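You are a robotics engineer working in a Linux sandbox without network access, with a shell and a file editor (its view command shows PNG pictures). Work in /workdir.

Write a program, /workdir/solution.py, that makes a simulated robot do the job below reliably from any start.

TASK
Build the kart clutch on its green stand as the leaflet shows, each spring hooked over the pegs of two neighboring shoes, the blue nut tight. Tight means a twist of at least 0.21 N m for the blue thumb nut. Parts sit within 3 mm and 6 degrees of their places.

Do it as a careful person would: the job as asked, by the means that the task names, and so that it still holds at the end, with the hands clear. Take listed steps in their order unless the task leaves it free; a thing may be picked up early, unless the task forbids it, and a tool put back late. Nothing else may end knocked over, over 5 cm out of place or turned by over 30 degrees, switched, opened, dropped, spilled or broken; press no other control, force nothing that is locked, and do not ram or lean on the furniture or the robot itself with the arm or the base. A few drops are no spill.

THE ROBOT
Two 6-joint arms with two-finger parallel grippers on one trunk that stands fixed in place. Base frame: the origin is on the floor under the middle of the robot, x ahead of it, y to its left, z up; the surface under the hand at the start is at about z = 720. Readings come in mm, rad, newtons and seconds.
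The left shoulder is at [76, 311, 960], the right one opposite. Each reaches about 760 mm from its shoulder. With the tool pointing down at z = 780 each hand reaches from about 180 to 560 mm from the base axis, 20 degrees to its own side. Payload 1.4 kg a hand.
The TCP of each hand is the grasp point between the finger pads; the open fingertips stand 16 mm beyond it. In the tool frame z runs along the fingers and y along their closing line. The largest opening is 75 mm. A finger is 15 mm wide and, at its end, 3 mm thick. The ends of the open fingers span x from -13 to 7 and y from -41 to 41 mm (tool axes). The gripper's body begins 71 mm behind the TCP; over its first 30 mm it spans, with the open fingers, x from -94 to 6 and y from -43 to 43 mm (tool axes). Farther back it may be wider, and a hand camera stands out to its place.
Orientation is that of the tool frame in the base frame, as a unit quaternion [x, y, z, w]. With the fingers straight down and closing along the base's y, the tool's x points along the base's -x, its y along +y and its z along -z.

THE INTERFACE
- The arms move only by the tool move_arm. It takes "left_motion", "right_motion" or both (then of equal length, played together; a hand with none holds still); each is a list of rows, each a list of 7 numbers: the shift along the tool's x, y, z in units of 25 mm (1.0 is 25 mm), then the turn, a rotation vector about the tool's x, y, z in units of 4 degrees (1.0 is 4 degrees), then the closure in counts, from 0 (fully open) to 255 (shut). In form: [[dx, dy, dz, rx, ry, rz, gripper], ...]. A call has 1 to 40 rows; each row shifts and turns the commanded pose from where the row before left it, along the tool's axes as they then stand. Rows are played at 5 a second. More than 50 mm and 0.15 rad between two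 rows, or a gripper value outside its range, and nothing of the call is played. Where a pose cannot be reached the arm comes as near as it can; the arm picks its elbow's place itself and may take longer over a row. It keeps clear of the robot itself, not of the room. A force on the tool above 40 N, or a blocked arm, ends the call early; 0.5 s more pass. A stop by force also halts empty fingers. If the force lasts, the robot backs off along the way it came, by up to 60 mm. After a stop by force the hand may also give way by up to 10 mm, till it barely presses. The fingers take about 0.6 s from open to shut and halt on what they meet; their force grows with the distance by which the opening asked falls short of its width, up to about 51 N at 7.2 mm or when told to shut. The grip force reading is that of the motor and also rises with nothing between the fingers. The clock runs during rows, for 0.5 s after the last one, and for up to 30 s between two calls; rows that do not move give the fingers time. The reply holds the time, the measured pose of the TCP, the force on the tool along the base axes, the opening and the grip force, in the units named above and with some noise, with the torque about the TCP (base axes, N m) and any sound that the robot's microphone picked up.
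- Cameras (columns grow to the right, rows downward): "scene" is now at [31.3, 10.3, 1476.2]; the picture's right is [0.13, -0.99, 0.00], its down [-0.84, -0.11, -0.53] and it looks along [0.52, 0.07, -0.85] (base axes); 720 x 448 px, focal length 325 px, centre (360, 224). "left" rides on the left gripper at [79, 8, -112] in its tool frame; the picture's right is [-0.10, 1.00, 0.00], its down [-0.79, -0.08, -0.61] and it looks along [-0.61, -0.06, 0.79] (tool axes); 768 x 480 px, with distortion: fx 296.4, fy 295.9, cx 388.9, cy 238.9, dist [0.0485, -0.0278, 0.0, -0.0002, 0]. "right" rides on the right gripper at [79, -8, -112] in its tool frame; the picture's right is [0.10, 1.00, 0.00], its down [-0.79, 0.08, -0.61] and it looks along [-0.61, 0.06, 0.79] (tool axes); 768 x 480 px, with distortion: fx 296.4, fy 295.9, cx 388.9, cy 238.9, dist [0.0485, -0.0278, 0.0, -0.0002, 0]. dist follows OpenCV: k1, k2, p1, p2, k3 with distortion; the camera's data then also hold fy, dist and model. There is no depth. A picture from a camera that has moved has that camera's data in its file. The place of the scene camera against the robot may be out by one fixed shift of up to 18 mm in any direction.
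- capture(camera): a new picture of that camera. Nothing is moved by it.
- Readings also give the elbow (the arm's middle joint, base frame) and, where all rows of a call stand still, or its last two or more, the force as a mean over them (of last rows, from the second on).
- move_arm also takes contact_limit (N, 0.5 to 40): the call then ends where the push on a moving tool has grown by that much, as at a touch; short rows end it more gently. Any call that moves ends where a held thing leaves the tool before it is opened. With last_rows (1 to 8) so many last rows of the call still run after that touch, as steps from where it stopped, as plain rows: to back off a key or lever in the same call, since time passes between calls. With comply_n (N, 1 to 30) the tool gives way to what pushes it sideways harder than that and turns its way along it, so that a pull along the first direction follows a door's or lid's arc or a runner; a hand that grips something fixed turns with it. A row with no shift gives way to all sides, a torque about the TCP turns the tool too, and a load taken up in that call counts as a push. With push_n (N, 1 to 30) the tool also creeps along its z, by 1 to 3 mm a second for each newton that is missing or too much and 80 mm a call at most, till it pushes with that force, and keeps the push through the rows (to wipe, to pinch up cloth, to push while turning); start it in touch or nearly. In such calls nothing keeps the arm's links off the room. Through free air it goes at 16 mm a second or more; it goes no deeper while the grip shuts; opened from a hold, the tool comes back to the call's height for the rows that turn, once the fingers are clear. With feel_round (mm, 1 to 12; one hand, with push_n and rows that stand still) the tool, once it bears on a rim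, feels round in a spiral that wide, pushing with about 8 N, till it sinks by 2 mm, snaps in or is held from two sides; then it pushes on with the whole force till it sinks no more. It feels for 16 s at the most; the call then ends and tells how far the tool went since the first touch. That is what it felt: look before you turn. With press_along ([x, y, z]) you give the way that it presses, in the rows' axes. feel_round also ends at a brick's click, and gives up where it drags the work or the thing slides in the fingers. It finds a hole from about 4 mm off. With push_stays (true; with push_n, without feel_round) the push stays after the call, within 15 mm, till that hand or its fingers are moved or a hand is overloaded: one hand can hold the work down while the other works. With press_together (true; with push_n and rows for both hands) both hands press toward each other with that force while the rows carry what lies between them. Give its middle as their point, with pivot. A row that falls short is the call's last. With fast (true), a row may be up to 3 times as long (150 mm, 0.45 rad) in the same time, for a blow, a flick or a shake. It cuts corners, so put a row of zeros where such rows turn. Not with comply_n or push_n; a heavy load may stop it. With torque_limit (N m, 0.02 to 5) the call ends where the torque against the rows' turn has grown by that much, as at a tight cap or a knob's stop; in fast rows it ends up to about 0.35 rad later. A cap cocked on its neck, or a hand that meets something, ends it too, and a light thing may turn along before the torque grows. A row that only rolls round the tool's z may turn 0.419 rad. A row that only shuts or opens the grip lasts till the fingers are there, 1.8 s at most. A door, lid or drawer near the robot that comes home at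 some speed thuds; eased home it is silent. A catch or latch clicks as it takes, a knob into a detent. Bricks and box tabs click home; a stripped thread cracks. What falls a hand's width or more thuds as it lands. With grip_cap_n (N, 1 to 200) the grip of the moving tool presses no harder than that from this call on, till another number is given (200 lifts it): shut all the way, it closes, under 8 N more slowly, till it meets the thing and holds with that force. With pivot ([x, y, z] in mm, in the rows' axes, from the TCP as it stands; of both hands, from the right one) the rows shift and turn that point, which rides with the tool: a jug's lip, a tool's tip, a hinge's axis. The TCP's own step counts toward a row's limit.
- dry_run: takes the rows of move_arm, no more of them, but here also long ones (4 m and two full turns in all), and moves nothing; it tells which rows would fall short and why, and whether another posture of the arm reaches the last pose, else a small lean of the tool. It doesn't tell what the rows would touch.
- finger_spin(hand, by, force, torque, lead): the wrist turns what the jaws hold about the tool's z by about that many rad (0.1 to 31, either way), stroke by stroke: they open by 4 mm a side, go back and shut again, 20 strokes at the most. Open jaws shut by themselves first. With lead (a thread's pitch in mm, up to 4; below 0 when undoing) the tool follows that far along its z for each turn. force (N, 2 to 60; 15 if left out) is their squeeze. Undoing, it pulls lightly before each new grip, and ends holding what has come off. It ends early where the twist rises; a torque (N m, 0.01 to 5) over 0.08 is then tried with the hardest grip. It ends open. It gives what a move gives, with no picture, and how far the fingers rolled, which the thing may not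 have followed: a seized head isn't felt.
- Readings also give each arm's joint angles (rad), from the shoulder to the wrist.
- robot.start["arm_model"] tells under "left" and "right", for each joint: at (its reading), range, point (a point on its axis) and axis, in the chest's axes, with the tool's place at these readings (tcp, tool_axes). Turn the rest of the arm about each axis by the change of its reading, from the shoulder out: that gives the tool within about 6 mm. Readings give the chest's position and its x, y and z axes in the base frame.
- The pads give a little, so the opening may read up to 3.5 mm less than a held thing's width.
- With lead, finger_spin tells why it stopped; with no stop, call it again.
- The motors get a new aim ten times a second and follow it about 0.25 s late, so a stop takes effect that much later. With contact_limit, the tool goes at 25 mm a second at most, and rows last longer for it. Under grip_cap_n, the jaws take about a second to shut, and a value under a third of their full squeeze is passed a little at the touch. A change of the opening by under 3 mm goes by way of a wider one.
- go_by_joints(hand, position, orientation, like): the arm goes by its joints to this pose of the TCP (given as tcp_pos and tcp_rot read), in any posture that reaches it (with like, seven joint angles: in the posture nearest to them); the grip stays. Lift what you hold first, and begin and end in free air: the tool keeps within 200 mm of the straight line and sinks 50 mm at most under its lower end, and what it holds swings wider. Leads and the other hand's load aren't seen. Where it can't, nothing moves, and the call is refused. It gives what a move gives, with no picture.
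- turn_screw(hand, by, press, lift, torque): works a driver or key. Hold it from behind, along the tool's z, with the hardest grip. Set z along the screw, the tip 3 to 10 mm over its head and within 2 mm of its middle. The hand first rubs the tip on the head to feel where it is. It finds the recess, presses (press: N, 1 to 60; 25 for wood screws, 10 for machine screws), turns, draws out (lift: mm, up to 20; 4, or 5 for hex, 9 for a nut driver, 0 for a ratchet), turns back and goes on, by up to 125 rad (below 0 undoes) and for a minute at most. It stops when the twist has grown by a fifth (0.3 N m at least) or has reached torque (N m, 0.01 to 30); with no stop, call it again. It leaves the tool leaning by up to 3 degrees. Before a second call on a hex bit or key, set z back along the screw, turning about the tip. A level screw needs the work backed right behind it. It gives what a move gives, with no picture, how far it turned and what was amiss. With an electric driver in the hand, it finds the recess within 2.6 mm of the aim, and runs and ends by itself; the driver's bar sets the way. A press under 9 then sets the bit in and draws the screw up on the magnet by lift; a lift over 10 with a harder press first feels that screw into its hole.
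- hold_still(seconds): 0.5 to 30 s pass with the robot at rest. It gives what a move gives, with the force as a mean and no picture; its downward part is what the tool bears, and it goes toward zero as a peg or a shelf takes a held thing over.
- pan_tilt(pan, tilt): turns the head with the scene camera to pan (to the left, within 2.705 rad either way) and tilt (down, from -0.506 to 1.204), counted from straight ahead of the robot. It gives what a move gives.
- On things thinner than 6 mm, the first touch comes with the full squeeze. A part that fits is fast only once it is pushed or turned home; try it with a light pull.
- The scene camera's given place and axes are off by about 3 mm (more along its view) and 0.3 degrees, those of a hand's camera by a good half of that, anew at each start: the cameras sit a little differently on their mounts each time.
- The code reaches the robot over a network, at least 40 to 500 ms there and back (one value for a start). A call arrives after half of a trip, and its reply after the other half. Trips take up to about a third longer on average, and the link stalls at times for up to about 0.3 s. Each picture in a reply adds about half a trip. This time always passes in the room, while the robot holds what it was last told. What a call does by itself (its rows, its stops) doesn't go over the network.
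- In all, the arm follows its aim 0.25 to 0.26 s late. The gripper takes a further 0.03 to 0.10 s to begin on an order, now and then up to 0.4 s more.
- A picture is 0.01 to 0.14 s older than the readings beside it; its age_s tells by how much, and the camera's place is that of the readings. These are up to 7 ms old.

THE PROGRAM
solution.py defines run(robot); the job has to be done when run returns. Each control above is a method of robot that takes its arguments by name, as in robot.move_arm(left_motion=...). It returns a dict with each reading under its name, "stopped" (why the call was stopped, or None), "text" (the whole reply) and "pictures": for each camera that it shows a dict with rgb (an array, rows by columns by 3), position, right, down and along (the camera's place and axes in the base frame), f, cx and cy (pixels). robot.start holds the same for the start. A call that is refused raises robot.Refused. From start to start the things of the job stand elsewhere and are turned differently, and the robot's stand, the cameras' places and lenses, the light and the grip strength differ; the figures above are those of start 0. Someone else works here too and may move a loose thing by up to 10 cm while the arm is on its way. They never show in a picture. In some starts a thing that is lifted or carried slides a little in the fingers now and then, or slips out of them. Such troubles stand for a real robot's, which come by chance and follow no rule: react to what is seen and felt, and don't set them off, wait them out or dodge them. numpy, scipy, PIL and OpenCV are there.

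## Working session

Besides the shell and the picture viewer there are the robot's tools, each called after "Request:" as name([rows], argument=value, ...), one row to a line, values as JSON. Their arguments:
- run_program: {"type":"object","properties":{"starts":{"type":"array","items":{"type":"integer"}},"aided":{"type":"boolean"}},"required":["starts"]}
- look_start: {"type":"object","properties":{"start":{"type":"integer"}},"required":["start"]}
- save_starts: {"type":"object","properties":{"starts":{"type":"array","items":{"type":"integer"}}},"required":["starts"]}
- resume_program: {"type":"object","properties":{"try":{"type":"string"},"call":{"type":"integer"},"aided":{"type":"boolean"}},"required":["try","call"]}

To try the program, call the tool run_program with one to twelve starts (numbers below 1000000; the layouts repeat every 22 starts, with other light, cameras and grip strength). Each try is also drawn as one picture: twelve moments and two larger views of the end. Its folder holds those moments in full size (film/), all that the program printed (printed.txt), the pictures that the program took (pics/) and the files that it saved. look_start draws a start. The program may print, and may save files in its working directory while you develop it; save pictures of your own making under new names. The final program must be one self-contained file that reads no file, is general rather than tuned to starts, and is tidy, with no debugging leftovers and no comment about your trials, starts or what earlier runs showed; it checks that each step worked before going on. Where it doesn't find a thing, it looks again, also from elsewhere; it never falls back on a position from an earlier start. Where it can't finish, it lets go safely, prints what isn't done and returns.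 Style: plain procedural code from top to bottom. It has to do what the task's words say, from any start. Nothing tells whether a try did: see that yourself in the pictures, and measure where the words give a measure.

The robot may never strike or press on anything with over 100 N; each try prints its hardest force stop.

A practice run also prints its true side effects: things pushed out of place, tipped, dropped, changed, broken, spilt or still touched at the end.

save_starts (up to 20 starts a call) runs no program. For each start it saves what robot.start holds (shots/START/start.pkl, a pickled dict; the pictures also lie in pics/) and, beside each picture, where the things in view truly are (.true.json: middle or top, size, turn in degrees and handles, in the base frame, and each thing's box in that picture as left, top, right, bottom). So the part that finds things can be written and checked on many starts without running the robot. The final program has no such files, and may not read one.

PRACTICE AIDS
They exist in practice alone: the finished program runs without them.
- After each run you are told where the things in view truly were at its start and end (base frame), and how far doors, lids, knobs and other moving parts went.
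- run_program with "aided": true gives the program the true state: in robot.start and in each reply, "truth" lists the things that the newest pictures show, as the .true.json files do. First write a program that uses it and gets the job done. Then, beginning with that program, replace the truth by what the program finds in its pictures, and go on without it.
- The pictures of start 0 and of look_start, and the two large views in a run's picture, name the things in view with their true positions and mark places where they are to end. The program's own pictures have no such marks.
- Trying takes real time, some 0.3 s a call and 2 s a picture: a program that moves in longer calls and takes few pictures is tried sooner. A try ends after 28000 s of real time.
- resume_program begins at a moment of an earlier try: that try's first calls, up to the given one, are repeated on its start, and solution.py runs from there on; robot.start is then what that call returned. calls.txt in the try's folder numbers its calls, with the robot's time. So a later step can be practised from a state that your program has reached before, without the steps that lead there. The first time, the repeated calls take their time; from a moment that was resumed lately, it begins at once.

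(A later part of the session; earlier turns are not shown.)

```bash
cd /workdir && cat src/act.py src/job.py
```

```text
def carried(hand):
    """The held part where the arm has it now."""
    arm = W.arm[hand]
    arm.held.T = tool(hand) @ inv(arm.grasp)
    return arm.held


def headroom(hand, poses, gap=18.0):
    """How far each pose has to rise for the hand and its load to pass over all things near."""
    arm = W.arm[hand]
    points = np.vstack(gripper_corners(75) + ([apply(inv(arm.grasp), arm.held.shape.tops * [1, 1, z]) for z in (0, 1)] if arm.held else []))
    tops = np.vstack([apply(part.T, part.shape.tops) for part in W.things])
    needs = []
    for T in poses:
        p = apply(T, points)
        near = tops[np.linalg.norm(tops[:, :2] - T[:2, 3], axis=1) < 260]
        needs.append(np.where(cdist(p[:, :2], near[:, :2]) < 50, near[:, 2], TABLE).max(1, initial=TABLE + 38) + gap - p[:, 2])
    return np.max(needs, 1).clip(0)


def cleared(hand, poses):
    """A row of poses, bent smoothly away from the robot's trunk and up over all things."""
    apart = 22 * np.maximum(0, abs(np.arange(len(poses))[:, None] - np.arange(len(poses))) - 1)
    pushes = np.array([too_near(fk(hand, angles(hand, P)), 36) for P in poses])
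    poses = [shifted(P, [push, 0, 0]) for P, push in zip(poses, (pushes - apart).max(1))]
    return [shifted(P, rise * UP) for P, rise in zip(poses, (headroom(hand, poses) - apart).max(1))]


def travel(hand, T):
    """Goes straight up, across over all things, and stops above a pose, as low as is safe. An empty hand opens on the way."""
    arm = W.arm[hand]
    for other in SIDE:
        if other != hand:
            park(other)
    arm.parked = False
    start = tool(hand)
    a, b = cleared(hand, [start]) + cleared(hand, [T])
    poses = cleared(hand, [a] + [true_tool(hand, q) for q in joint_path(hand, angles(hand, a), angles(hand, b), 40)])
    up = line(hand, start, shifted(a, (poses[0] - a)[2, 3] * UP), 30)
    across = [angles(hand, P) for P in poses[1:]] + (line(hand, poses[-1], b, 25) if np.linalg.norm(poses[-1] - b) > 3 else [])
    if arm.grip and not arm.held:
        drive(hand, up)
        up, arm.grip = [], 0.0
    if not drive(hand, up + across):
        raise Setback("the arm was stopped on its way")


def park(hand):
    if not W.arm[hand].parked:
        travel(hand, true_tool(hand, posture(hand, *PARK)))
        W.arm[hand].parked = True


def view_pose(hand, target, distance, azimuth, tilt):
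    R = tool_axes(azimuth, tilt)
    return pose(R, target - R @ apply(W.mount[hand], unit([0, -0.35, 1]) * distance))


def inspect(target, distance, slant=-0.6):
    """Yields pictures of a place, each from another side, with the hand's tilt near this slant: by default from straight above."""
    views = []
    for hand, azimuth, tilt in itertools.product(SIDE, AROUND[::2], TILTS[:-2]):
        T = view_pose(hand, target, distance, azimuth, tilt)
        cost = strain(hand, T) + 3 * abs(tilt - slant) + 0.5 * W.arm[hand].parked
        if cost < math.inf and not W.arm[hand].held:
            views.append((cost, hand, T, unit(apply(T, W.mount[hand][:3, 3]) - target)))
    while views:
        _, hand, T, way = min(views, key=lambda view: view[0])
        travel(hand, T)
        yield shoot(hand)
        views = [(cost + 3 * (other != hand), other, T, w) for cost, other, T, w in views if w @ way < 0.88]


def missing(part):
    """Marks a loose thing's place as unknown."""
    part.sure, W.last_seen = any(part is other for other in W.built), middle(part)
    return Setback("the %s is not where it was" % part.kind)


def orient(part):
    """Looks closely at the stand or the plate to see on which side its flat is."""
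    for k, shot in enumerate(itertools.islice(inspect(apply(part.T, [0, 0, part.shape.prisms[2].high]), 150), 4)):
        if part.kind == "stand":
            measure_stand(shot)
        elif track(shot, part, 6) < FOUND:
            raise missing(part)
        part.flats += flat_side(shot, part)
        say("flat", part.kind, part.flats, math.degrees(heading(part.T[:, 0])))  #D
        part.oriented = np.diff(np.sort(part.flats))[-1] > 0.15
        if k and part.oriented:
            break
    side = np.argmax(part.flats)
    part.T, part.flats = part.T @ turn(QUARTERS[side]), np.roll(part.flats, -side)


def tip_frame(T):
    """The level frame at the fingertips of a tool pose, with y along the fingers' closing line."""
    return turn(heading(T[:, 1]) - math.pi / 2, apply(T, TIP))


def best_fit(shot, part, frame, sigma, others, starts):
    """Fits a thing from several starts, given as a row of shifts in the frame; for a weight, its colour picks the start.
    Returns the best pose and how well that agrees."""
    starts, spread = np.array(starts, float) @ frame[:3, :3].T, 2.0
    if part.kind == "weight" and len(starts) > 1:
        starts, spread = np.linspace(starts[0], starts[-1], 17) * 1.6, 0.9
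        contrasts = [inside.mean() - around.mean() for inside, around in (brass_about(shot, shifted(part.T, start), 0.5, 0) for start in starts)]
        starts = [starts[np.argmax(contrasts)]]
    move, agree = max((fit(shot, [part], frame, sigma, others, spread, pose(None, start)) for start in starts), key=lambda result: result[1])
    return move @ part.T, agree


def measure_held(hand, shot, fresh=False):
    """Fits the held part to a picture. Just gripped, its height is known; later it stays as it was, unless it has plainly slid or swung.
    Tells whether the grasp was changed."""
    arm = W.arm[hand]
    snap("held", shot, hand, fresh)  #D
    part, frame = carried(hand), tip_frame(tool(hand))
    others = neighbours(part, part.shape.radius + 20)
    spin = 0.015 if KINDS[part.kind].period else 1e-3
    if part.kind == "weight":
        shot = altered(shot, free=np.ones_like(shot.free))
    if fresh:
        least = 0.3
        T, agree = best_fit(shot, part, frame, [1.5, 0.5, 0.2, 0.003, 0.003, spin], others, [(x, 0, 0) for x in (-2.5, 0, 2.5)])
        arm.agree = agree if agree > least else 1.0
    else:
        still = fit(shot, [part], frame, [0.15, 0.15, 0.1, 1e-3, 1e-3, 1e-3], others, 1.0)[1]
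        least = max(0.4, still + (0.08 if still < arm.agree - 0.08 else 0.2))
        T, agree = best_fit(shot, part, frame, [0.5, 0.3, 3, 0.005, 0.03, spin], others, [(0, 0, z) for z in (-5, -2.5, 0, 2.5)])
    change = inv(frame) @ T @ inv(part.T) @ frame  #D
    say("  held", "%.2f" % agree, change[:3, 3], np.degrees(rotvec(change[:3, :3])), "least %.2f" % least, "FRESH" if fresh else "SLID" if agree > least else "")  #D
    show(shot, [thing(part.kind, T if agree > least else part.T)], others, "held %.2f %.2f" % (agree, least))  #D
    if agree > least:
        arm.grasp = inv(T) @ tool(hand)
    return agree > least


def reach_down(plan):
    """Brings the open fingers down around a part, correcting for where the soft arm comes to rest. Returns the tool's pose on the part."""
    hand, part, grip = plan.hand, plan.part, plan.grip
    aim = np.zeros(3)
    for _ in range(4):
        move(hand, shifted(stance(part) @ plan.G, aim + 16 * UP), 10, free=not aim.any())
        shot = shoot(hand)
        if any(part is other for other in W.built):
            measure_stand(shot)
        elif 0 < track(shot, part, 0) < FOUND:
            raise missing(part)
        T = stance(part) @ plan.G
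        move(hand, shifted(T, aim - 4 * grip.touch * UP), 5, free=not grip.touch and not aim.any())
        frame = tip_frame(T)
        x, y, z = apply(inv(frame) @ tool(hand), TIP)
        say("  down", np.array([x, y, z]))  #D
        if abs(x) < 3 and abs(y) < grip.gape / 2 - 1.5 and (z < 1.5 if grip.touch else abs(z) < 2.2):
            break
        aim -= 0.6 * frame[:3, :3] @ np.clip([x, y, max(z, 0) if grip.touch else z], -4, 4) + 1e-6
    return T


def grip_part(plan):
    """Shuts the fingers on a part and works out how it sits between them."""
    hand, part, grip = plan.hand, plan.part, plan.grip
    arm = W.arm[hand]
    set_grip(hand, grip.width + grip.gape)
    T = reach_down(plan)
    set_grip(hand, 0)
    x, y, z = apply(inv(tip_frame(T)) @ tool(hand), TIP)
    say("  grip", arm.opening, grip.width, W.reply[hand + "_grasp_force"], np.array([x, y, z]))  #D
    if not gripping(hand, grip.width):
        set_grip(hand, grip.width + grip.gape)
        raise missing(part)
    part.T = facing(part, T)
    arm.grasp = inv(part.T) @ shifted(T, tip_frame(T)[:3, :3] @ [x, 0, 0 if grip.touch and z < 1.5 else z])


def pick(plan):
    """Takes a loose part."""
    hand, part = plan.hand, plan.part
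    arm = W.arm[hand]
    W.tried.append((hand, stance(part) @ plan.G))
    travel(hand, shifted(stance(part) @ plan.G, 30 * UP))
    shot = shoot(hand)
    if track(shot, part, 8) < FOUND:
        raise missing(part)
    if strain(hand, stance(part) @ plan.G, 0.25) == math.inf:
        raise Setback("the %s is out of this hand's reach" % part.kind)
    for other in without(neighbours(part, 60), *W.built):
        track(shot, other, 0)
    grip_part(plan)
    arm.held, arm.hold, arm.tilt, arm.lay = part, plan.grip, plan.tilt, part.T[:3, :3]
    W.things = without(W.things, part)
    shot = shoot(hand)
    measure_held(hand, shot, fresh=True)
    if part.kind == "spring" and plan.grip.final:
        rolling = rolled(np.eye(4), roll(shot, carried(hand).T) * math.pi / 4)
        arm.lay, arm.grasp = arm.lay @ rolling[:3, :3], inv(rolling) @ arm.grasp
    arm.direct, arm.mountable = plan.direct, plan.grip.final and part.oriented and slant(arm.lay) < 0.3
    arm.load = 9.81 * KINDS[part.kind].mass
    move(hand, shifted(tool(hand), 25 * UP), 10)
    W.tried.pop()


def let_go(hand, opening):
    arm = W.arm[hand]
    arm.load = 0.0
    relax(hand)
    part, arm.held = carried(hand), None
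    W.things.append(part)
    open_clear(hand, opening)
    return part


def set_down(hand, T):
    """Puts the held part on the bench."""
    arm = W.arm[hand]
    travel(hand, T)
    move(hand, shifted(T, 6 * UP))
    move(hand, shifted(T, -4 * UP), 5, free=False)
    say("  set down", apply(tool(hand), TIP) - apply(T, TIP))  #D
    part = let_go(hand, arm.hold.width + 12)
    part.T = laid(part.kind, (T @ inv(arm.grasp))[:3, :3], np.r_[middle(part)[:2], TABLE])
    move(hand, shifted(tool(hand), 25 * UP), 10)
def lacking():
    """How many things of each kind have no known place."""
    known = [part.kind for part in W.things if part.sure] + [arm.held.kind for arm in W.arm.values() if arm.held]
    return {name: sort.count - known.count(name) for name, sort in KINDS.items() if sort.count > known.count(name)}


def wide_views():
    """Yields pictures of the bench: from the head, then from the hands, first of where a thing was last seen."""
    for hand in SIDE:
        park(hand)
    yield shoot("scene")
    if W.last_seen is not None:
        yield from itertools.islice(inspect(np.r_[W.last_seen[:2], TABLE], 280), 3)
    for hand, view in itertools.product(SIDE, SURVEY):
        if not W.arm[hand].held:
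            travel(hand, true_tool(hand, posture(hand, *view)))
            yield shoot(hand)


def check(part):
    """Looks closely whether a thing is about where it is thought to be."""
    shots = list(itertools.islice(inspect(middle(part), 190), 2))
    if shots:
        locate(shots, part, 15, close=True)
    say("seek", part.kind, part.T[:3, 3], part.sure)  #D
    return part.sure


def seek(name):
    """Looks for the things whose places are not known, until one of this kind is found."""
    known, false = lacking()[name], []
    if any(check(part) for part in W.things if part.kind == name and not part.sure):
        return
    for shot in wide_views():
        for part in spot(shot, lacking(), [part for part in W.things if part.sure] + false)[0]:
            W.things = [other for other in W.things if other.sure or other.kind != part.kind] + [part]
            false += [part] * (not check(part))
        if lacking().get(name, 0) < known:
            W.things = [part for part in W.things if part.sure or part.kind in lacking()]
            return
    raise Setback("the %s cannot be found" % name)


def deliver(hand, seats):
    """Mounts the held part, or sets it down where it can be taken better."""
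    arm = W.arm[hand]
    plan = mounting(hand, arm.hold, arm.grasp, seats, 0.0 if arm.direct else 1.0) if arm.mountable else SimpleNamespace(cost=math.inf)
    if plan.cost + leaning(arm.held.kind, arm.tilt) < (math.inf if arm.direct else 6 + 2 * W.relays):
        say("mount", arm.held.kind, plan.place, "cost %.1f" % plan.cost, "psi %.0f" % (math.degrees(heading(goal(plan, 0)[:, 1])) - 90))  #D
        start_nut(plan) if plan.step.kind == "nut" else mount(plan)
        W.relays, W.tried = 0, []
    else:
        say("relay", arm.held.kind, plan.cost)  #D
        W.relays += 1
        set_down(hand, relay(hand, seats))
        if arm.hold.final and not arm.mountable:
            review()
        if W.relays > 5:
            raise Setback("no way is found to hold the %s for its seat" % seats[0].step.kind)


def advance(this):
    """Does the next thing that a step of the leaflet needs. Tells whether the step is done."""
    checkpoint(this)  #D
    holding = [hand for hand, arm in W.arm.items() if arm.held]
    parts = [part for part in without(W.things, *W.built) if part.kind == this.kind and part.sure]
    if holding:
        deliver(holding[0], open_seats(this))
    elif this.kind in lacking():
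        seek(this.kind)
    else:
        for part in (W.built[0], parts[0]):
            if not (part.oriented or mounted("plate")):
                orient(part)
        plan = choose(parts, open_seats(this))
        if not plan.hand:
            raise missing(parts[0])
        say("pick", this.kind, plan.part.T[:3, 3], plan.hand, "w", plan.grip.width, "tilt %.0f way %.0f cost %.1f" % (math.degrees(plan.tilt), math.degrees(heading(-plan.G[:, 0])), plan.cost))  #D
        pick(plan)
    return not open_seats(this)


def persist(patience, action, *arguments):
    """Repeats an action until it tells that its work is done, through so many setbacks."""
    while True:
        try:
            if action(*arguments):
                return
        except Setback as trouble:
            say("SETBACK", trouble)  #D
            patience -= 1
            if patience < 0:
                raise


def begin():
    """Calibrates the arms and finds the things."""
    shots = survey()
    W.robot.pan_tilt(pan=0.1, tilt=1.0)
    first_look(shots, shoot("scene"))
    if "stand" in lacking():
        seek("stand")
    W.built = [part for part in W.things if part.kind == "stand"]
    return True


def withdraw():
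    """Puts down what is still held and takes both hands clear."""
    for hand, arm in W.arm.items():
        try:
            if arm.held:
                set_down(hand, relay(hand, []))
            park(hand)
        except (Setback, W.robot.Refused) as trouble:
            print("The %s hand could not be taken clear: %s." % (hand, trouble))


def run(robot):
    robot = harness(robot)  #D
    wake(robot)
    left = [this.kind for this in STEPS] + ["tightening"]
    try:
        persist(1, begin)
        for this in STEPS:
            persist(4 + len(this.places), advance, this)
            if this.kind in SQUARING:
                persist(3, straighten, *SQUARING[this.kind])
            left.remove(this.kind)
        persist(2, tighten)
        final_truth()  #D
        print("The clutch is built and the nut is tight.")
    except (Setback, robot.Refused) as trouble:
        print("Stopped, because %s. Not done: %s." % (trouble, ", ".join(left)))
    withdraw()
```

```bash
cd /workdir && cat src/fix.py src/nut.py
```

```text
SPOTS = np.stack(np.meshgrid(*[np.linspace(-6, 6, 41)] * 2, indexing="ij"), -1)


def mounted(*kinds):
    return [part for part in W.built if part.kind in kinds]


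def askew(part):
    """How far a mounted part is shifted sideways and turned from its place on the stand."""
    off = inv(W.built[0].T @ STEP[part.kind].places[part.place]) @ part.T
    return off[1, 3], heading(off[:, 0])


def crookedness(shoe):
    shift, angle = askew(shoe)
    return max(abs(shift) / 3, abs(angle) / math.radians(6))


def adjust(shot, group, sigma, play, others, turns=(0,)):
    """Fits mounted parts, as one, within the play (shift, turn) that the first of them has on its seat."""
    first = group[0]
    fits = [fit(shot, group, first.T, [sigma[0], sigma[0], 1e-3, 1e-5, 1e-5, sigma[1]], without(others, *group), 2.0, first.T @ turn(a) @ inv(first.T)) for a in turns]
    move, agree = max(fits, key=lambda result: result[1] - 0.2 * abs(heading(result[0][:, 0])))
    if agree > 0.3:
        seat = seat_pose(STEP[first.kind], first.place)
        off = inv(seat) @ move @ first.T
        move = seat @ turn(np.clip(heading(off[:, 0]), -play[1], play[1]), np.r_[np.clip(off[:2, 3], -play[0], play[0]), 0]) @ inv(first.T)
        for part in group:
            part.T = move @ part.T


def measure_stand(shot):
    """Fits the stand with all that is on it to a picture, then the plate and the shoes as long as they can be seen."""
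    snap("stand", shot)  #D
    stand = W.built[0]
    others = [carried(hand) for hand in SIDE if W.arm[hand].held] + without(neighbours(stand, 120), *W.built)
    frame = turn(heading(stand.T[:, 0]), np.r_[apply(stand.T, [0, 0, 60])[:2], TABLE + 60])
    level = shifted(frame, -60 * UP) @ inv(stand.T)
    move, agree = fit(shot, [thing(part.kind, level @ part.T) for part in W.built], frame, [3, 3, 0.2, 0.002, 0.002, 0.01], others, 4.0)
    if agree > 0.25:
        for part in W.built:
            part.T = move @ level @ part.T
    if mounted("plate") and not mounted("guard"):
        turns = np.radians([0, -2, 2, -4, 4, -6, 6][:1 if W.arm[shot.hand].held else 3 if mounted("shoe") else 7])
        adjust(shot, mounted("plate", "shoe", "weight", "spring"), (1e-3, 0.03), (0, 0.15), others + W.built, turns)
        for shoe in mounted("shoe"):
            adjust(shot, [shoe] + [part for part in mounted("weight") if part.place == shoe.place], (0.6, 0.03), (0.9, 0.09), others + W.built)
        for part in mounted("weight", "spring"):
            part.T = seat_pose(STEP[part.kind], part.place)
    change = inv(frame) @ move @ frame  #D
    say("  stand", "%.2f" % agree, stand.T[:3, 3], change[:3, 3], np.degrees(rotvec(change[:3, :3])), "yaws", np.degrees([askew(p)[1] for p in mounted("plate", "shoe")]).round(1), np.array([askew(p)[0] for p in mounted("shoe")]).round(1))  #D
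    show(shot, W.built, others, "stand %.2f" % agree, 640)  #D


def review():
    """Measures what is on the stand from above, with nothing in the way."""
    for shot in itertools.islice(inspect(apply(W.built[0].T, [0, 0, 59]), 190), 1):
        measure_stand(shot)
        measure_stand(shot)


def goal(plan, rise, aside=(0, 0), spin=0.0):
    """The tool's pose that has the held part so far above its seat."""
    return shifted(seat_pose(plan.step, plan.place) @ turn(plan.turn + spin), np.r_[aside, rise]) @ W.arm[plan.hand].grasp


def offset(plan):
    return carried(plan.hand).T[:3, 3] - seat_pose(plan.step, plan.place)[:3, 3]


def look(plan):
    """Measures the seat and the held part. Tells whether the part has slid."""
    shot = shoot(plan.hand)
    measure_stand(shot)
    return measure_held(plan.hand, shot)


def approach(plan):
    """Brings the held part to just above where it has to go on."""
    travel(plan.hand, goal(plan, plan.step.depth + 6))
    for rise in (17, 6):
        move(plan.hand, goal(plan, plan.step.depth + rise), 8)
        look(plan)


def likeliest(plan, misses):
    """The shift at which the held part most likely goes on, given the places where it has borne on a rim.
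    A picture tells least along the line of sight, and the height of these touches tells how far it was out that way."""
    ray = carried(plan.hand).T[:3, 3] - apply(tool(plan.hand), W.mount[plan.hand][:3, 3])
    slant = ray[:2] / -ray[2]
    high = np.percentile([miss[2] for miss in misses], 25) - plan.step.depth if misses else 0.0
    away = SPOTS + 0.5 * np.clip(high, -4, 4) * slant
    spread = 0.85 ** 2 * np.eye(2) + 1.2 ** 2 * np.outer(slant, slant)
    belief = (1 + np.einsum("ijk,kl,ijl->ij", away, np.linalg.inv(spread), away) / 4) ** -3
    for miss in misses:
        belief *= 1 - 0.75 * np.exp(-((SPOTS - miss[:2]) ** 2).sum(-1) / 1.1)
    return SPOTS.reshape(-1, 2)[cv2.GaussianBlur(belief, (0, 0), 3).argmax()]


def engage(plan):
    """Lowers the held part until it goes on; where it bears on a rim, lifts it and tries elsewhere."""
    hand, depth, misses = plan.hand, plan.step.depth, []
    on = max(depth - 5.5, 1.3)
    for k in range(30):
        aside = likeliest(plan, misses)
        if k:
            move(hand, goal(plan, depth + 13, aside), 8, free=False)
            move(hand, goal(plan, depth + 5, aside), 3)
        if k % 3 == 2 and look(plan):
            misses = []
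        before = offset(plan)
        for push in (11, 15):
            move(hand, goal(plan, max(depth - push, -plan.step.press), aside), 3, free=False)
            after = offset(plan)
            say("  peck", aside, before - depth * UP, after - depth * UP)  #D
            if not on <= after[2] <= depth - 2.5:
                break
        if after[2] >= on:
            misses.append(after if np.linalg.norm(after[:2] - before[:2]) < 3.5 else np.r_[before[:2], after[2]])
        elif plan.step.kind != "spring" or np.linalg.norm(after[:2] - aside) < 3:
            return True
    return False


def slide(plan):
    """Slides the held part down to its seat, rocking it where it sticks."""
    for _ in range(4):
        if offset(plan)[2] > plan.drop + 1.3:
            move(plan.hand, goal(plan, plan.drop or -plan.step.press), 6, free=False)
        here = offset(plan)[2]
        say("  slid", offset(plan), plan.drop)  #D
        if here < plan.drop + 2.5:
            return True
        drive(plan.hand, [angles(plan.hand, goal(plan, here - 8, 4 * np.array([math.cos(a), math.sin(a)]))) for a in np.arange(14) * 0.9], free=False)
        say("  wiggled", offset(plan))  #D
    return offset(plan)[2] < min(plan.drop + 6, plan.step.depth - 5)


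def draw(hand, place):
    """Draws the gripped part round the shaft to a place, with all that it drags along. Returns how far from there it ends."""
    arm, beyond = W.arm[hand], 0.0
    way = unit(np.cross(UP, place[:3, 3] - W.built[0].T[:3, 3]))
    for _ in range(7):
        move(hand, shifted(place, beyond * way - UP) @ arm.grasp, 2, free=False)
        off = (tool(hand) @ inv(arm.grasp) - place)[:3, 3] @ way
        say("  drawn %.1f %.1f" % (beyond, off), (tool(hand) @ inv(arm.grasp) - place)[:3, 3])  #D
        if abs(off) < 0.7:
            break
        beyond = np.clip((beyond if beyond * off < 0 else 0) - 1.2 * off, -12, 12)
    return off


def release(plan, rise=0.0):
    """Lets go of the held part at its seat and lifts the hand off it."""
    part = let_go(plan.hand, W.arm[plan.hand].hold.width + plan.step.gape)
    part.T, part.place = shifted(seat_pose(plan.step, plan.place) @ turn(plan.turn), rise * UP), plan.place
    W.built.append(part)
    move(plan.hand, shifted(tool(plan.hand), 25 * UP), 10, free=False)
    return part


def stands_in_pocket(shot, T):
    """Whether a picture has brass where a seated weight sticks out of its shoe, and none close around that."""
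    inside, around = brass_about(shot, T, 16, 1.6)
    say("  pocket %.2f %.2f" % (np.median(inside), np.percentile(around, 92) / np.median(inside)))  #D
    return np.median(inside) > 0.2 and np.percentile(around, 92) < 0.7 * np.median(inside)


def fit_across(shot, part, rise):
    """Fits a mounted part, from so far above its place, across the line of sight: along it a picture tells little."""
    trial = thing(part.kind, shifted(part.T, rise * UP))
    sight = unit(shot.C[:3, 3] - middle(trial))
    across = unit(np.cross(shot.C[:3, 1], sight))
    frame = pose(np.c_[across, np.cross(sight, across), sight], middle(trial))
    return best_fit(shot, trial, frame, [1.1, 1.1, 0.3, 0.035, 0.035, 0.035], without(W.built, part), [(0, 0, 0)])


def seated(hand, part):
    """Looks, from other sides too if need be, whether a part sits on its seat. Returns that, and where else it was seen."""
    elsewhere, this = None, STEP[part.kind]
    for shot in itertools.chain([shoot(hand)], itertools.islice(inspect(middle(part), 170, 0.25), 2)):
        measure_stand(shot)
        snap("seated", shot, hand)  #D
        T, agree = fit_across(shot, part, 0)
        say("  seated %.2f" % agree, middle(thing(part.kind, T)) - middle(part), "tilt %.1f" % math.degrees(math.acos(T[2, 2])))  #D
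        show(shot, [thing(part.kind, T)], without(W.built, part), "seated %s %.2f" % (part.kind, agree))  #D
        if agree < max(0.6, this.clear):
            higher = max((fit_across(shot, part, rise) for rise in np.arange(3.5, this.depth + 4, 3.5)), key=lambda result: result[1])
            T, agree = higher if higher[1] > agree + 0.1 else (T, agree)
            say("  raised %.2f" % higher[1], middle(thing(part.kind, higher[0])) - middle(part))  #D
        off = np.linalg.norm(middle(thing(part.kind, T)) - middle(part))
        if agree > this.clear and off < 2.4 and T[2, 2] > math.cos(0.07 + 1 / part.shape.radius) and (part.kind != "weight" or stands_in_pocket(shot, T)):
            return True, None
        elsewhere = T if agree > this.clear and off > 2.4 and part.kind != "weight" else elsewhere
    return False, elsewhere


def mount(plan):
    """Brings the held part to its seat, lets go of it and checks that it sits there."""
    hand, this = plan.hand, plan.step
    arm = W.arm[hand]
    approach(plan)
    if not (engage(plan) and slide(plan)):
        move(hand, goal(plan, this.depth + 25), 8, free=False)
        arm.mountable = False
        for part in (arm.held, W.built[0]) if this.kind == "plate" else ():
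            part.oriented, part.flats[0] = False, part.flats[0] - 0.15
        raise Setback("the %s does not go on" % this.kind)
    if this.kind == "spring":
        draw(hand, W.built[0].T @ this.places[plan.place] @ turn(plan.turn))
    part = release(plan)
    home, elsewhere = seated(hand, part)
    if not home:
        W.built = without(W.built, part)
        if elsewhere is None:
            raise missing(part)
        part.T = turn(heading(elsewhere[:, 0]), elsewhere[:3, 3])
        raise Setback("the %s has not gone home" % this.kind)


def set_straight(plan):
    """Grips a mounted shoe and draws it, and the plate with it, to its place."""
    hand, shoe = plan.hand, plan.part
    W.tried.append((hand, shoe.T @ plan.G))
    travel(hand, shifted(shoe.T @ plan.G, 30 * UP))
    measure_stand(shoot(hand))
    grip_part(plan)
    place = W.built[0].T @ STEP["shoe"].places[shoe.place]
    try:
        off = draw(hand, place)
        relax(hand)
    finally:
        open_clear(hand, plan.grip.width + 6)
    lug = askew(mounted("plate")[0])[1] * LUG
    drawn = W.built[0].T @ turn((np.clip(lug, off - 1, off + 1) - lug) / LUG) @ inv(W.built[0].T)
    for part in mounted("plate", "shoe"):
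        part.T = drawn @ part.T
    shoe.T = place @ turn(0, (0, np.clip(off, -3, 3), 0))
    move(hand, shifted(tool(hand), 25 * UP), 10, free=False)
    measure_stand(shoot(hand))
    W.tried.pop()


def straighten(holds, enough):
    """The plate and the shoes have play: sets them square on the stand."""
    for _ in range(9):
        review()
        shoes = sorted([shoe for shoe in mounted("shoe") if crookedness(shoe) > enough], key=crookedness, reverse=True)
        plan = next((plan for plan in (taking(shoe, [], {}, holds=holds) for shoe in shoes) if plan.hand), None)
        say("straighten", np.array([crookedness(shoe) for shoe in mounted("shoe")]), plan and (plan.part.place, plan.hand, math.degrees(plan.tilt), plan.cost))  #D
        truth_report()  #D
        if not plan:
            break
        set_straight(plan)
    if max(map(crookedness, mounted("shoe"))) > 1:
        print("The shoes could not be set quite square.")
    return True
PITCH = 1.5
# The twist read at the wrist (N m) that counts as tight: it includes up to 0.2 N m of the joints' friction.
TIGHT = 0.42


def strokes(hand, G):
    """How to turn the nut with the tool at G in its frame: the cost, the turn at which a stroke begins, and its length."""
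    seat = shifted(seat_pose(STEP["nut"], 0), 5 * UP)
    costs = np.array([strain(hand, seat @ turn(-a) @ G, 0.5) for a in AROUND])
    return min((np.roll(costs, -k)[:n + 1].max() - 0.4 * n, -AROUND[k], AROUND[n]) for k in range(len(AROUND)) for n in range(1, 9))


def start_nut(plan):
    """Sets the nut on the thread and turns it until a light pull shows that it has caught."""
    hand, depth, misses = plan.hand, plan.step.depth, []
    _, plan.turn, length = strokes(hand, W.arm[hand].grasp)
    say("strokes", math.degrees(plan.turn), math.degrees(length))  #D
    for _ in range(8):
        approach(plan)
        aside = likeliest(plan, misses)
        move(hand, goal(plan, depth - 8, aside), 3, free=False)
        misses.append(offset(plan))
        path = [angles(hand, goal(plan, misses[-1][2] - 4, aside, -length * s)) for s in eased(0, length, 1)]
        drive(hand, path, free=False)
        low = offset(plan)[2]
        move(hand, shifted(tool(hand), 8 * UP), 3, free=False)
        say("  nut", misses[-1], "low %.1f" % low, "pulled", offset(plan))  #D
        if offset(plan)[2] < low + 3.5:
            release(plan, depth - 2.5)
            return
    W.arm[hand].mountable = False
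    raise Setback("the nut does not catch the thread")


def stroke(hand, axis, turns, limit):
    """Turns the gripped nut through a row of angles. Tells whether the twist ended that, by growing as far as the limit."""
    start = inv(axis) @ tool(hand)
    drive(hand, [angles(hand, axis @ turn(-a) @ start) for a in turns], free=False, torque_limit=limit)
    say("  stroke went %.2f" % -heading((inv(axis) @ tool(hand) @ inv(start))[:, 0]), W.reply[hand + "_wrist_torque"], W.arm[hand].opening, true_of("nut"), true_of("plate"))  #D
    return "torque" in (W.reply["stopped"] or "")


def tighten():
    """Runs the nut down, stroke by stroke, until the twist stops it; a short stroke then measures whether it is tight.
    Each stroke goes in one sweep and eases off, because the parts beneath creep round for as long as the twist lasts."""
    nut, grip = mounted("nut")[0], HOLDS["nut"][0]
    options = [(hand, tilt, shifted(grip_pose(grip, 0, tilt), 1.5 * UP)) for hand in SIDE for tilt in TILTS[[0, 1, 3, 5]]]
    hand, _, G = min(options, key=lambda option: strokes(option[0], option[2])[0] + (option[1] / 0.3) ** 2)
    begin, length = strokes(hand, G)[1:]
    say("tighten", hand, math.degrees(_), math.degrees(begin), math.degrees(length))  #D
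    travel(hand, seat_pose(STEP["nut"], 0) @ turn(begin) @ G)
    set_grip(hand, grip.width + grip.gape)
    stiff = tight = False
    for _ in range(math.ceil(60 / length)):
        measure_stand(shoot(hand))
        axis = seat_pose(STEP["nut"], 0)
        move(hand, axis @ turn(begin) @ G, 6)
        try:
            set_grip(hand, 0)
            if not gripping(hand, grip.width):
                raise Setback("the fingers do not find the nut")
            if stiff:
                stiff, tight = False, stroke(hand, axis, 0.3 * eased(0, 0.3, 1), 2 * TIGHT) or W.reply[hand + "_wrist_torque"][2] > TIGHT
            else:
                stiff = stroke(hand, axis, np.r_[length * eased(0, length, 1), length - 0.03], TIGHT)
            relax(hand)
        finally:
            open_clear(hand, grip.width + grip.gape)
        turned = (begin - heading((inv(axis) @ tool(hand) @ inv(G))[:, 0]) + 1) % (2 * math.pi) - 1
        nut.T = shifted(axis, 0 if tight else max(0, nut.T[2, 3] - axis[2, 3] - PITCH * turned / (2 * math.pi)) * UP)
        if tight:
            break
        drive(hand, [angles(hand, axis @ turn(begin - turned * (1 - s)) @ G) for s in eased(0, abs(turned), 1)])
    move(hand, shifted(tool(hand), 25 * UP), 10)
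    if not (tight and seated(hand, nut)[0]):
        raise Setback("the nut is not tight on its seat")
    return True
```

```bash
cd /workdir && cat src/see.py src/find.py src/shape.py
```

```text
STRIDES = np.linspace(0, 1, 48) ** 1.5


def thing(kind, T):
    return SimpleNamespace(kind=kind, shape=SHAPES[kind], T=T, sure=False, oriented=kind not in ("stand", "plate"), flats=np.zeros(4))


def hidden(points, eye, things):
    """Which points have one of the things between them and the eye."""
    blocked = np.zeros(len(points), bool)
    ways = (eye - points) / np.linalg.norm(eye - points, axis=1)[:, None]
    for other in things:
        shape, to_part = other.shape, inv(other.T)
        if not (np.linalg.norm(np.cross(ways, other.T[:3, 3] - eye), axis=1) < shape.radius + shape.height).any():
            continue
        p, d = apply(to_part, points), ways @ other.T[:3, :3] + 1e-9
        ends = (np.array([[-shape.half, -shape.half, 0], [shape.half, shape.half, shape.height]])[:, None] - p) / d
        near, far = np.maximum(ends.min(0).max(1), 0.6), ends.max(0).min(1)
        at = np.flatnonzero((far > near) & ~blocked)
        t = near[at, None] + (far - near)[at, None] * STRIDES
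        x = p[at, None] + t[..., None] * d[at, None]
        cell = np.clip(np.round((x[..., :2] + shape.half) * 4).astype(int), 0, 8 * shape.half - 1)
        blocked[at] = ((x[..., 2] > 0) & (x[..., 2] < shape.relief[cell[..., 1], cell[..., 0]])).any(1)
    return blocked


def free_view(shot):
    """Where the picture is not covered by the hand's own gripper."""
    mask = np.zeros(shot.rgb.shape[:2], np.uint8)
    mask[3:-3, 3:-3] = 1
    if shot.hand in SIDE:
        to_camera = inv(camera_mount(shot.hand))
        for piece in gripper_corners(shot.opening)[:5]:
            uv = pixels(shot, apply(to_camera, piece))
            cv2.fillConvexPoly(mask, cv2.convexHull(np.round(uv).astype(np.int32)), 0)
    return cv2.erode(mask, np.ones((7, 7), np.uint8))


def prepare(shot):
    rgb = shot.rgb.astype(np.float32)
    shot.soft = cv2.GaussianBlur(np.sqrt(rgb / np.median(rgb[:200]) + 0.05), (0, 0), 0.7)
    shot.free = free_view(shot)
    return shot


def altered(shot, **changes):
    return SimpleNamespace(**{**vars(shot), **changes})


def tint(colours, channel):
    """How much more red there is than green (channel 1) or blue (channel 2)."""
    return (colours[..., 0] - colours[..., channel]) / (colours[..., 0] + colours[..., channel])


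def brass_about(shot, T, low, gap):
    """How brassy a picture is within the outline of a weight, from a height up, and in a band at a gap around that."""
    def outline(grown):
        uv = project(shot, apply(T, np.vstack([at_height(arc(4.4 + grown), z) for z in (low, 24.5)])))
        return cv2.fillConvexPoly(np.zeros_like(shot.free), cv2.convexHull(np.round(uv * 16).astype(np.int32)), 1, shift=4) > 0

    return [np.r_[tint(shot.soft[where], 2), 0] for where in (outline(0), outline(gap + 3) & ~outline(gap))]


def suited(shot, kind):
    """The picture as it shows a kind of part best: springs by their redness alone."""
    return altered(shot, soft=np.dstack([1.5 * tint(shot.soft, 1)] * 2)) if kind == "spring" else shot


def visible_edges(shot, group, others=()):
    """Places and directions of those edge points of a group of things that the picture should show."""
    eye = shot.C[:3, 3]
    found = []
    for part in group:
        shape = part.shape
        facing = np.einsum("nfk,nk->nf", shape.faces, apply(inv(part.T), eye) - shape.points) > 0
        at = np.flatnonzero(np.where(shape.smooth, facing[:, 0] != facing[:, 1], facing.any(1)))
        points = apply(part.T, shape.points[at])
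        uv = np.round(project(shot, points)).astype(int)
        ok = shot.free[np.clip(uv[:, 1], 0, shot.free.shape[0] - 1), np.clip(uv[:, 0], 0, shot.free.shape[1] - 1)] > 0
        at = at[ok]
        lifted = shape.points[at] + 0.4 * shape.faces[at, 0] + 0.4 * shape.faces[at, 1] * [1, 1, 0] + 0.2 * UP
        at = at[~hidden(apply(part.T, lifted), eye, list(group) + list(others))]
        found.append(np.c_[apply(part.T, shape.points[at]), shape.along[at] @ part.T[:3, :3].T, at])
    found = np.vstack(found)
    return found[:, :3], found[:, 3:6], found[:, 6].astype(int)


def edge_offsets(shot, points, along, spread):
    """For each edge point: how far across it the picture has an edge, how clear that is, and the way across."""
    uv = project(shot, points)
    run = project(shot, points + along) - uv
    run /= np.linalg.norm(run, axis=1)[:, None] + 1e-9
    across = run[:, ::-1] * [1, -1]
    steps = np.arange(-2.5 * spread - 1, 2.5 * spread + 1.01, 0.5)
    line = uv[:, None] + steps[:, None] * across[:, None]
    profile = sum(sample(shot.soft, line + k * run[:, None]) for k in (-1, 0, 1)) / 3
    slope = np.linalg.norm(profile[:, 2:] - profile[:, :-2], axis=-1)
    a, b, c = slope[:, :-2], slope[:, 1:-1], slope[:, 2:]
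    offset = steps[2:-2] + 0.25 * (c - a) / np.maximum(2 * b - a - c, 1e-9)
    clear = np.where((b >= a) & (b > c), b ** 2 / (b ** 2 + 0.03 ** 2), 0)
    best = np.argmax(clear * np.sqrt(b) * np.exp(-0.5 * (steps[2:-2] / spread) ** 2), axis=1)[:, None]
    clear = np.take_along_axis(clear, best, 1)[:, 0]
    return np.where(clear > 0, np.take_along_axis(offset, best, 1)[:, 0], 0), clear, across


def align(shot, edges, frame, sigma, spread, move=np.eye(4)):
    """Finds the rigid motion that lays edge points onto the picture's edges. sigma: how far they may shift and turn in the frame.
    move: the motion to begin with. Returns the motion and the share of the points that agree."""
    first = inv(frame) @ move @ frame
    x = np.r_[first[:3, 3], rotvec(first[:3, :3])]
    prior = np.asarray(sigma, float) ** -2
    for step in range(12):
        if step % 4 == 0:
            points, along = edges(move)
        if len(points) < 12:
            return move, 0.0
        now = apply(move, points)
        reach = max(0.8, spread * 0.78 ** step)
        offset, clear, across = edge_offsets(shot, now, along @ move[:3, :3].T, reach)
        uv = project(shot, now)
        slope = np.stack([((project(shot, now + 0.1 * axis) - uv) * across).sum(1) * 10 for axis in frame[:3, :3].T], 1)
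        J = np.c_[slope, np.cross(apply(inv(frame), now) - x[:3], slope)]
        w = clear / (1 + (offset / reach) ** 2) ** 2 * min(1, 100 / len(points)) / 0.5 ** 2
        x = x + np.linalg.solve(J.T @ (J * w[:, None]) + np.diag(prior), J.T @ (w * offset) - prior * x)
        move = frame @ pose(rot(x[3:]), x[:3]) @ inv(frame)
    return move, float(np.mean(clear * np.exp(-0.5 * (offset / 0.9) ** 2)))


def fit(shot, group, frame, sigma, others=(), spread=3.0, start=np.eye(4)):
    """Aligns a rigid group of things with the picture."""
    def edges(move):
        points, along, _ = visible_edges(shot, [thing(part.kind, move @ part.T) for part in group], others)
        return apply(inv(move), points), along @ move[:3, :3]

    return align(suited(shot, group[0].kind), edges, frame, sigma, spread, start)


def measure_mount(shots):
    """How a hand's camera sits on its mount, from where the open fingers show in its pictures."""
    hand = shots[0].hand
    view = prepare(altered(shots[0], rgb=np.median([s.rgb for s in shots], 0), C=W.mount[hand]))
    points = np.vstack([a + (b - a) * np.linspace(0.2, 0.8, 6)[:, None] for a, b in zip(FINGER_OUTLINE, FINGER_OUTLINE[1:])])
    along = np.repeat([unit(d) for d in np.diff(FINGER_OUTLINE, axis=0)], 6, 0)
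    both = [np.vstack([v, v * [1, -1, 1]]) for v in (points, along)]
    move, agree = align(view, lambda move: both, W.mount[hand], [1.6, 1.6, 2.5, 0.003, 0.003, 0.003], 7.0)
    error = inv(W.mount[hand]) @ inv(move) @ W.mount[hand]
    say("mount", hand, error[:3, 3], agree)  #D
    if agree > 0.5:
        W.model[hand][11:17] = np.r_[error[:3, 3], rotvec(error[:3, :3])]


def search(shot, part, radius, poses, others=()):
    """Tries each of the poses at all level shifts within a radius. Returns the best."""
    centre = apply(part.T, [0, 0, 0.6 * part.shape.height])
    cell = max(0.6, np.linalg.norm(centre - shot.C[:3, 3]) / shot.K[0, 0] * 1.2)
    r = math.ceil(radius / cell)
    n = r + math.ceil((part.shape.radius + 1.5 * part.shape.height) / cell)
    xs, ys = np.meshgrid(np.arange(-n, n + 1) * cell, np.arange(-n, n + 1) * cell)
    uv = project(shot, centre + np.stack([xs, ys, 0 * xs], -1))
    flat, free = sample(suited(shot, part.kind).soft, uv), sample(shot.free, uv)
    gx, gy = cv2.Sobel(flat, -1, 1, 0) / 8, cv2.Sobel(flat, -1, 0, 1) / 8
    maps = []
    for a in np.arange(12) * math.pi / 12:
        across = ((gy * math.cos(a) - gx * math.sin(a)) ** 2).sum(-1)
        lengthwise = ((gx * math.cos(a) + gy * math.sin(a)) ** 2).sum(-1)
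        strength = (across - lengthwise) / (across + 4 * lengthwise + 0.03 ** 2)
        maps.append(cv2.GaussianBlur(np.where(free > 0, np.maximum(strength, 0), 0.2).astype(np.float32), (0, 0), 0.7))
    best = (-1.0, part.T)
    for T in poses:
        points, along, _ = visible_edges(shot, [thing(part.kind, T)], others)
        keep = slice(None, None, max(1, len(points) // 150))
        a, b = (on_plane(shot.C, apply(inv(shot.C), p[keep]), centre[2])[:, :2] for p in (points, points + along))
        bins = np.round(np.arctan2(*(b - a).T[::-1]) * 12 / math.pi).astype(int) % 12
        total = np.zeros((2 * r + 1, 2 * r + 1), np.float32)
        for k, (i, j) in zip(bins, np.clip(np.round((a - centre[:2]) / cell).astype(int) + n - r, 0, 2 * (n - r))):
            total += maps[k][j:j + 2 * r + 1, i:i + 2 * r + 1]
        _, score, _, at = cv2.minMaxLoc(total / (len(a) + 15))
        if score > best[0]:
            best = (score, pose(None, np.r_[(np.array(at) - r) * cell, 0]) @ T)
    return best[1]
def kind(count, colour, spot, period, mass):
    return SimpleNamespace(count=count, colour=colour, spot=spot, period=math.radians(period), mass=mass)


# spot: radius of the coloured patch, radius beyond which that colour ends, and the patch's height. period: the turn after which it looks alike.
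KINDS = {
    "stand": kind(1, "green", (62, 95, 10), 360, 0),
    "board": kind(1, "brown", (60, 120, 10), 360, 0),
    "drum": kind(1, "dark", (50, 64, 25), 30, 0.6),
    "plate": kind(1, "grey", (45, 52, 5), 360, 0.3),
    "guard": kind(1, "brass", (43, 50, 2), 0, 0.08),
    "nut": kind(1, "blue", (14, 22, 14), 0, 0.03),
    "bush": kind(1, "bronze", (12, 30, 22), 0, 0.06),
    "spring": kind(4, "red", (6, 26, 15), 180, 0.005),
    "washer": kind(1, "steel", (14, 18, 14), 0, 0.015),
    "shoe": kind(4, "grey", (25, 38, 15), 360, 0.12),
    "spacer": kind(1, "dark", (15, 20, 6), 0, 0.02),
    "weight": kind(4, "brass", (6, 16, 12), 0, 0.014),
}


def ramp(x, zero, one):
    return np.clip((x - zero) / (one - zero), 0, 1)


def colour_maps(rgb, seen):
    """How much each pixel has of each colour, judged against the bench's wood."""
    warm = seen & (rgb[..., 0] > 1.35 * rgb[..., 2])
    logs = np.log(rgb / np.median(rgb[warm], 0) + 0.1) - math.log(1.1)
    light, red, blue = logs[..., 1], logs[..., 0] - logs[..., 1], logs[..., 2] - logs[..., 1]
    maps = {
        "wood": ramp(abs(blue), 0.14, 0.1) * ramp(abs(red), 0.2, 0.15) * ramp(light, -0.95, -0.8),
        "green": ramp(red, -0.22, -0.34) * ramp(blue, 0.6, 0.4),
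        "brown": ramp(red, 0.04, 0.08) * ramp(light, -0.2, -0.4) * ramp(blue, -0.2, -0.12),
        "dark": ramp(light, -0.55, -0.9) * ramp(abs(red), 0.18, 0.1) * ramp(blue, -0.35, -0.2),
        "grey": ramp(blue, 0.08, 0.17) * ramp(blue, 0.7, 0.5) * ramp(light, -1.3, -1.1) * ramp(red, -0.34, -0.22),
        "steel": ramp(blue, 0.08, 0.17) * ramp(light, -0.8, -0.5) * ramp(red, -0.34, -0.22),
        "brass": ramp(blue, -0.1, -0.25) * ramp(red, 0.34, 0.24),
        "blue": ramp(blue, 0.55, 0.9),
        "bronze": ramp(red, 0.22, 0.32) * ramp(blue, -0.15, -0.35),
        "red": ramp(red, 0.25, 0.5) * ramp(blue, -0.35, -0.15),
    }
    return {name: (m * seen).astype(np.float32) for name, m in maps.items()}


def disc(radius):
    n = math.ceil(radius)
    return (np.hypot(*np.mgrid[-n:n + 1, -n:n + 1]) <= radius).astype(np.uint8)


def spot(shot, wanted, built):
    """Rough places of things by their colours, the large ones first. wanted: how many of each kind. built: things to leave out."""
    cell = 2.5
    grid = np.stack(np.meshgrid(np.arange(60, 960, cell), np.arange(-800, 860, cell), [TABLE + 10], indexing="ij"), -1)[:, :, 0]
    uv = project(shot, grid)
    maps = colour_maps(sample(shot.rgb.astype(np.float32), uv), sample(shot.free, uv) > 0)
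    wood = cv2.morphologyEx((maps["wood"] > 0.5).astype(np.uint8), cv2.MORPH_OPEN, disc(4))
    labels = cv2.connectedComponents(wood)[1]
    wood = (labels == 1 + np.bincount(labels.ravel())[1:].argmax()).astype(np.uint8)
    bench = cv2.morphologyEx(wood, cv2.MORPH_CLOSE, disc(75 / cell), borderValue=0)
    inland = grid[::6, ::6][cv2.erode(bench, disc(65 / cell), borderValue=0)[::6, ::6] > 0]
    bench[np.hypot(grid[..., 0] - 60, abs(grid[..., 1]) - 300) > 790] = 0
    found = []
    for name, sort in KINDS.items():
        inner, outer, height = sort.spot
        for _ in range(wanted.get(name, 0)):
            for part in built + found:
                if part.kind != "board":
                    outline = part.shape.points[part.shape.points[:, 2] > 11 * (part.kind == "stand")]
                    outline = on_plane(shot.C, apply(inv(shot.C) @ part.T, outline * ([1.2, 1.2, 1] if part.kind != "spring" else 0.5)), TABLE + 10)
                    cv2.fillConvexPoly(bench, cv2.convexHull(np.round((outline - grid[0, 0])[:, 1::-1] / cell).astype(np.int32)), 0)
            patch = maps[sort.colour] * bench
            within, beyond = disc(inner / cell), disc(outer / cell + 3) - np.pad(disc(outer / cell), 3)
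            score = cv2.filter2D(patch, -1, within / within.sum()) - 0.6 * cv2.filter2D(maps[sort.colour], -1, beyond / beyond.sum())
            if name == "spacer":
                score = 1.5 * score - cv2.blur(patch, (3, 3))
            best = np.unravel_index(score.argmax(), score.shape)
            if score[best] < 0.2:
                break
            centre = grid[best]
            for _ in range(3):
                near = np.linalg.norm(grid - centre, axis=-1) < outer
                centre = np.average(grid[near], 0, patch[near] + 1e-6)
            for colour in (sort.colour,) if name in ("stand", "board", "weight") else ("grey", "steel", "dark", sort.colour):
                maps[colour][near] = 0
            found.append(thing(name, turn(0, on_plane(shot.C, apply(inv(shot.C), centre), TABLE + height) - height * UP)))
            found[-1].score = score[best]  #D
    return found, inland
def arc(radius, at=(0, 0), span=180):
    a = np.radians(np.linspace(-span, span, max(14, round(radius * span / 40)), endpoint=span < 180))
    return radius * np.c_[np.cos(a), np.sin(a)] + at


def oblong(length, width, at=(0, 0)):
    return np.array([[1, -1], [1, 1], [-1, 1], [-1, -1]]) * [length / 2, width / 2] + at


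def dee(radius, flat):
    """A circle with a flat toward +x."""
    return -arc(radius, span=180 - math.degrees(math.acos(flat / radius)))


def cog(tip, root, teeth):
    a = (np.repeat(np.arange(teeth), 4) + np.tile([-0.36, -0.07, 0.07, 0.36], teeth)) * 2 * math.pi / teeth
    return np.c_[np.cos(a), np.sin(a)] * np.tile([root, tip, tip, root], teeth)[:, None]


def prism(outline, low, high, hole=False, rounded=False, frame=None):
    return SimpleNamespace(outline=outline[::-1] if hole else outline, low=low, high=high, hole=hole, rounded=rounded, frame=frame)


def prism_edges(p):
    """Points on a prism's edges: place, direction, the normals of the two faces, and whether it shows only as an outline."""
    rows = []
    step = np.roll(p.outline, -1, 0) - p.outline
    along = np.c_[step / np.linalg.norm(step, axis=1)[:, None], np.zeros(len(step))]
    out = np.cross(along, UP)
    height = p.high - p.low
    for i, corner in enumerate(p.outline):
        n = max(1, round(np.linalg.norm(step[i]) / 1.5))
        for k in range(n):
            xy = corner + step[i] * (k + 0.5) / n
            rows.append([*xy, p.high, *along[i], *out[i], *UP, p.rounded])
            rows.append([*xy, p.low, *along[i], *out[i], *-UP, p.rounded])
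        n = round(height / 2)
        for k in range(n if n > 1 else 0):
            rows.append([*corner, p.low + height * (k + 0.5) / n, *UP, *out[i - 1], *out[i], out[i] @ out[i - 1] > 0.8])
    rows = np.array(rows)
    if p.frame is not None:
        rows[:, :12] = (rows[:, :12].reshape(-1, 3) @ p.frame[:3, :3].T).reshape(-1, 12)
        rows[:, :3] += p.frame[:3, 3]
    return rows


def solid(*prisms):
    """A part made of prisms: its edges and a map of its heights, at four cells to the millimetre."""
    edges = [prism_edges(p) for p in prisms]
    rows = np.vstack(edges)
    half = math.ceil(abs(rows[:, :2]).max()) + 2
    relief = np.zeros((8 * half, 8 * half), np.float32)
    for p in prisms:
        if p.frame is None:
            cv2.fillPoly(relief, [np.round((p.outline + half) * 64).astype(np.int32)], 0 if p.hole else p.high, shift=4)
    j, i = np.nonzero(relief[::16, ::16])
    cloud = np.vstack([rows[rows[:, 2] > 0, :3], np.c_[4 * i - half, 4 * j - half, relief[16 * j, 16 * i]]])
    cloud = cloud[np.unique(np.round(cloud / 2.5), axis=0, return_index=True)[1]]
    cloud = cloud[np.argsort(-cloud[:, 2], kind="stable")]
    tops = cloud[np.unique(np.round(cloud[:, :2] / 12), axis=0, return_index=True)[1]]
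    return SimpleNamespace(cloud=cloud, tops=tops, points=rows[:, :3], along=rows[:, 3:6], faces=rows[:, 6:12].reshape(-1, 2, 3), smooth=rows[:, 12] > 0, relief=relief, half=half,
                           height=rows[:, 2].max() + rows[:, 2].min(), radius=np.linalg.norm(rows[:, :2], axis=1).max(), prisms=prisms, owner=np.repeat(np.arange(len(edges)), [len(e) for e in edges]))


def ring(outer, inner, low, high):
    return prism(arc(outer), low, high), prism(arc(inner), low, high, hole=True)


def turn(angle, p=(0, 0, 0)):
    return pose(rot(UP * angle), p)


LUG = 35.5
PEG = np.array([4.65, 13.85])
POCKET = np.array([-8.0, 12.3])
EYE = 18.75
QUARTERS = [k * math.pi / 2 for k in range(4)]
SHAPES = {
    "stand": solid(prism(oblong(130.1, 130.1), 0, 10), prism(arc(19.85), 10, 28), prism(dee(9.3, 7.4), 28, 93.8), prism(arc(4.5), 93.8, 108.5)),
    "board": solid(prism(oblong(124, 196), 0, 4), prism(oblong(28, 196, (-48, 0)), 4, 16), prism(oblong(13, 196), 4, 11.4), prism(oblong(15, 60, (48, 0)), 4, 12)),
    "spacer": solid(*ring(14.3, 10.1, 0.3, 7.7)),
    "plate": solid(prism(arc(48), 0, 4.8), prism(arc(13.6), 4.8, 17.6), prism(dee(9.7, 7.9), 0, 17.6, hole=True),
                   *[prism(oblong(8.8, 4.6, (LUG, 0)) @ rot(UP * a)[:2, :2].T, 4.8, 18) for a in QUARTERS]),
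    "shoe": solid(prism(np.vstack([arc(48.1, (-LUG, 0), 41.1), arc(22.5, (-LUG, 0), 41.1)[::-1]]), 0, 16), prism(oblong(10.7, 6.7), 0, 16, hole=True),
                  prism(arc(4.85, POCKET), 0, 16, hole=True), prism(arc(1.35, PEG), 16, 23.5), prism(arc(1.35, PEG * [1, -1]), 16, 23.5)),
    "weight": solid(prism(arc(4.4), 0.8, 24.2, rounded=True)),
    "spring": solid(prism(arc(3.55), -11.8, 11.8, frame=pose(rot([0, math.pi / 2, 0]), [0, 0, 3.7])),
                    *[prism(arc(r, (x, 0)), 3.5, 3.9, hole=r < 3) for x in (-EYE, EYE) for r in (4, 2.5)]),
    "bush": solid(prism(arc(12.35), 1, 39, rounded=True), prism(arc(11), 0, 40, hole=True)),
    "guard": solid(prism(arc(46), 0, 1.3), prism(arc(16.3), 1.3, 10.3), prism(arc(13.2), 0, 10.3, hole=True)),
    "drum": solid(prism(arc(53), 0, 35), prism(cog(21, 15.5, 12), 43, 50), prism(arc(13.5), 0, 50, hole=True)),
    "washer": solid(*ring(14.3, 5.7, 0.3, 2.7)),
    "nut": solid(prism(arc(9), 0, 4), prism(arc(15.9), 4, 15.7), prism(arc(5.1), 0, 15.7, hole=True)),
}
```

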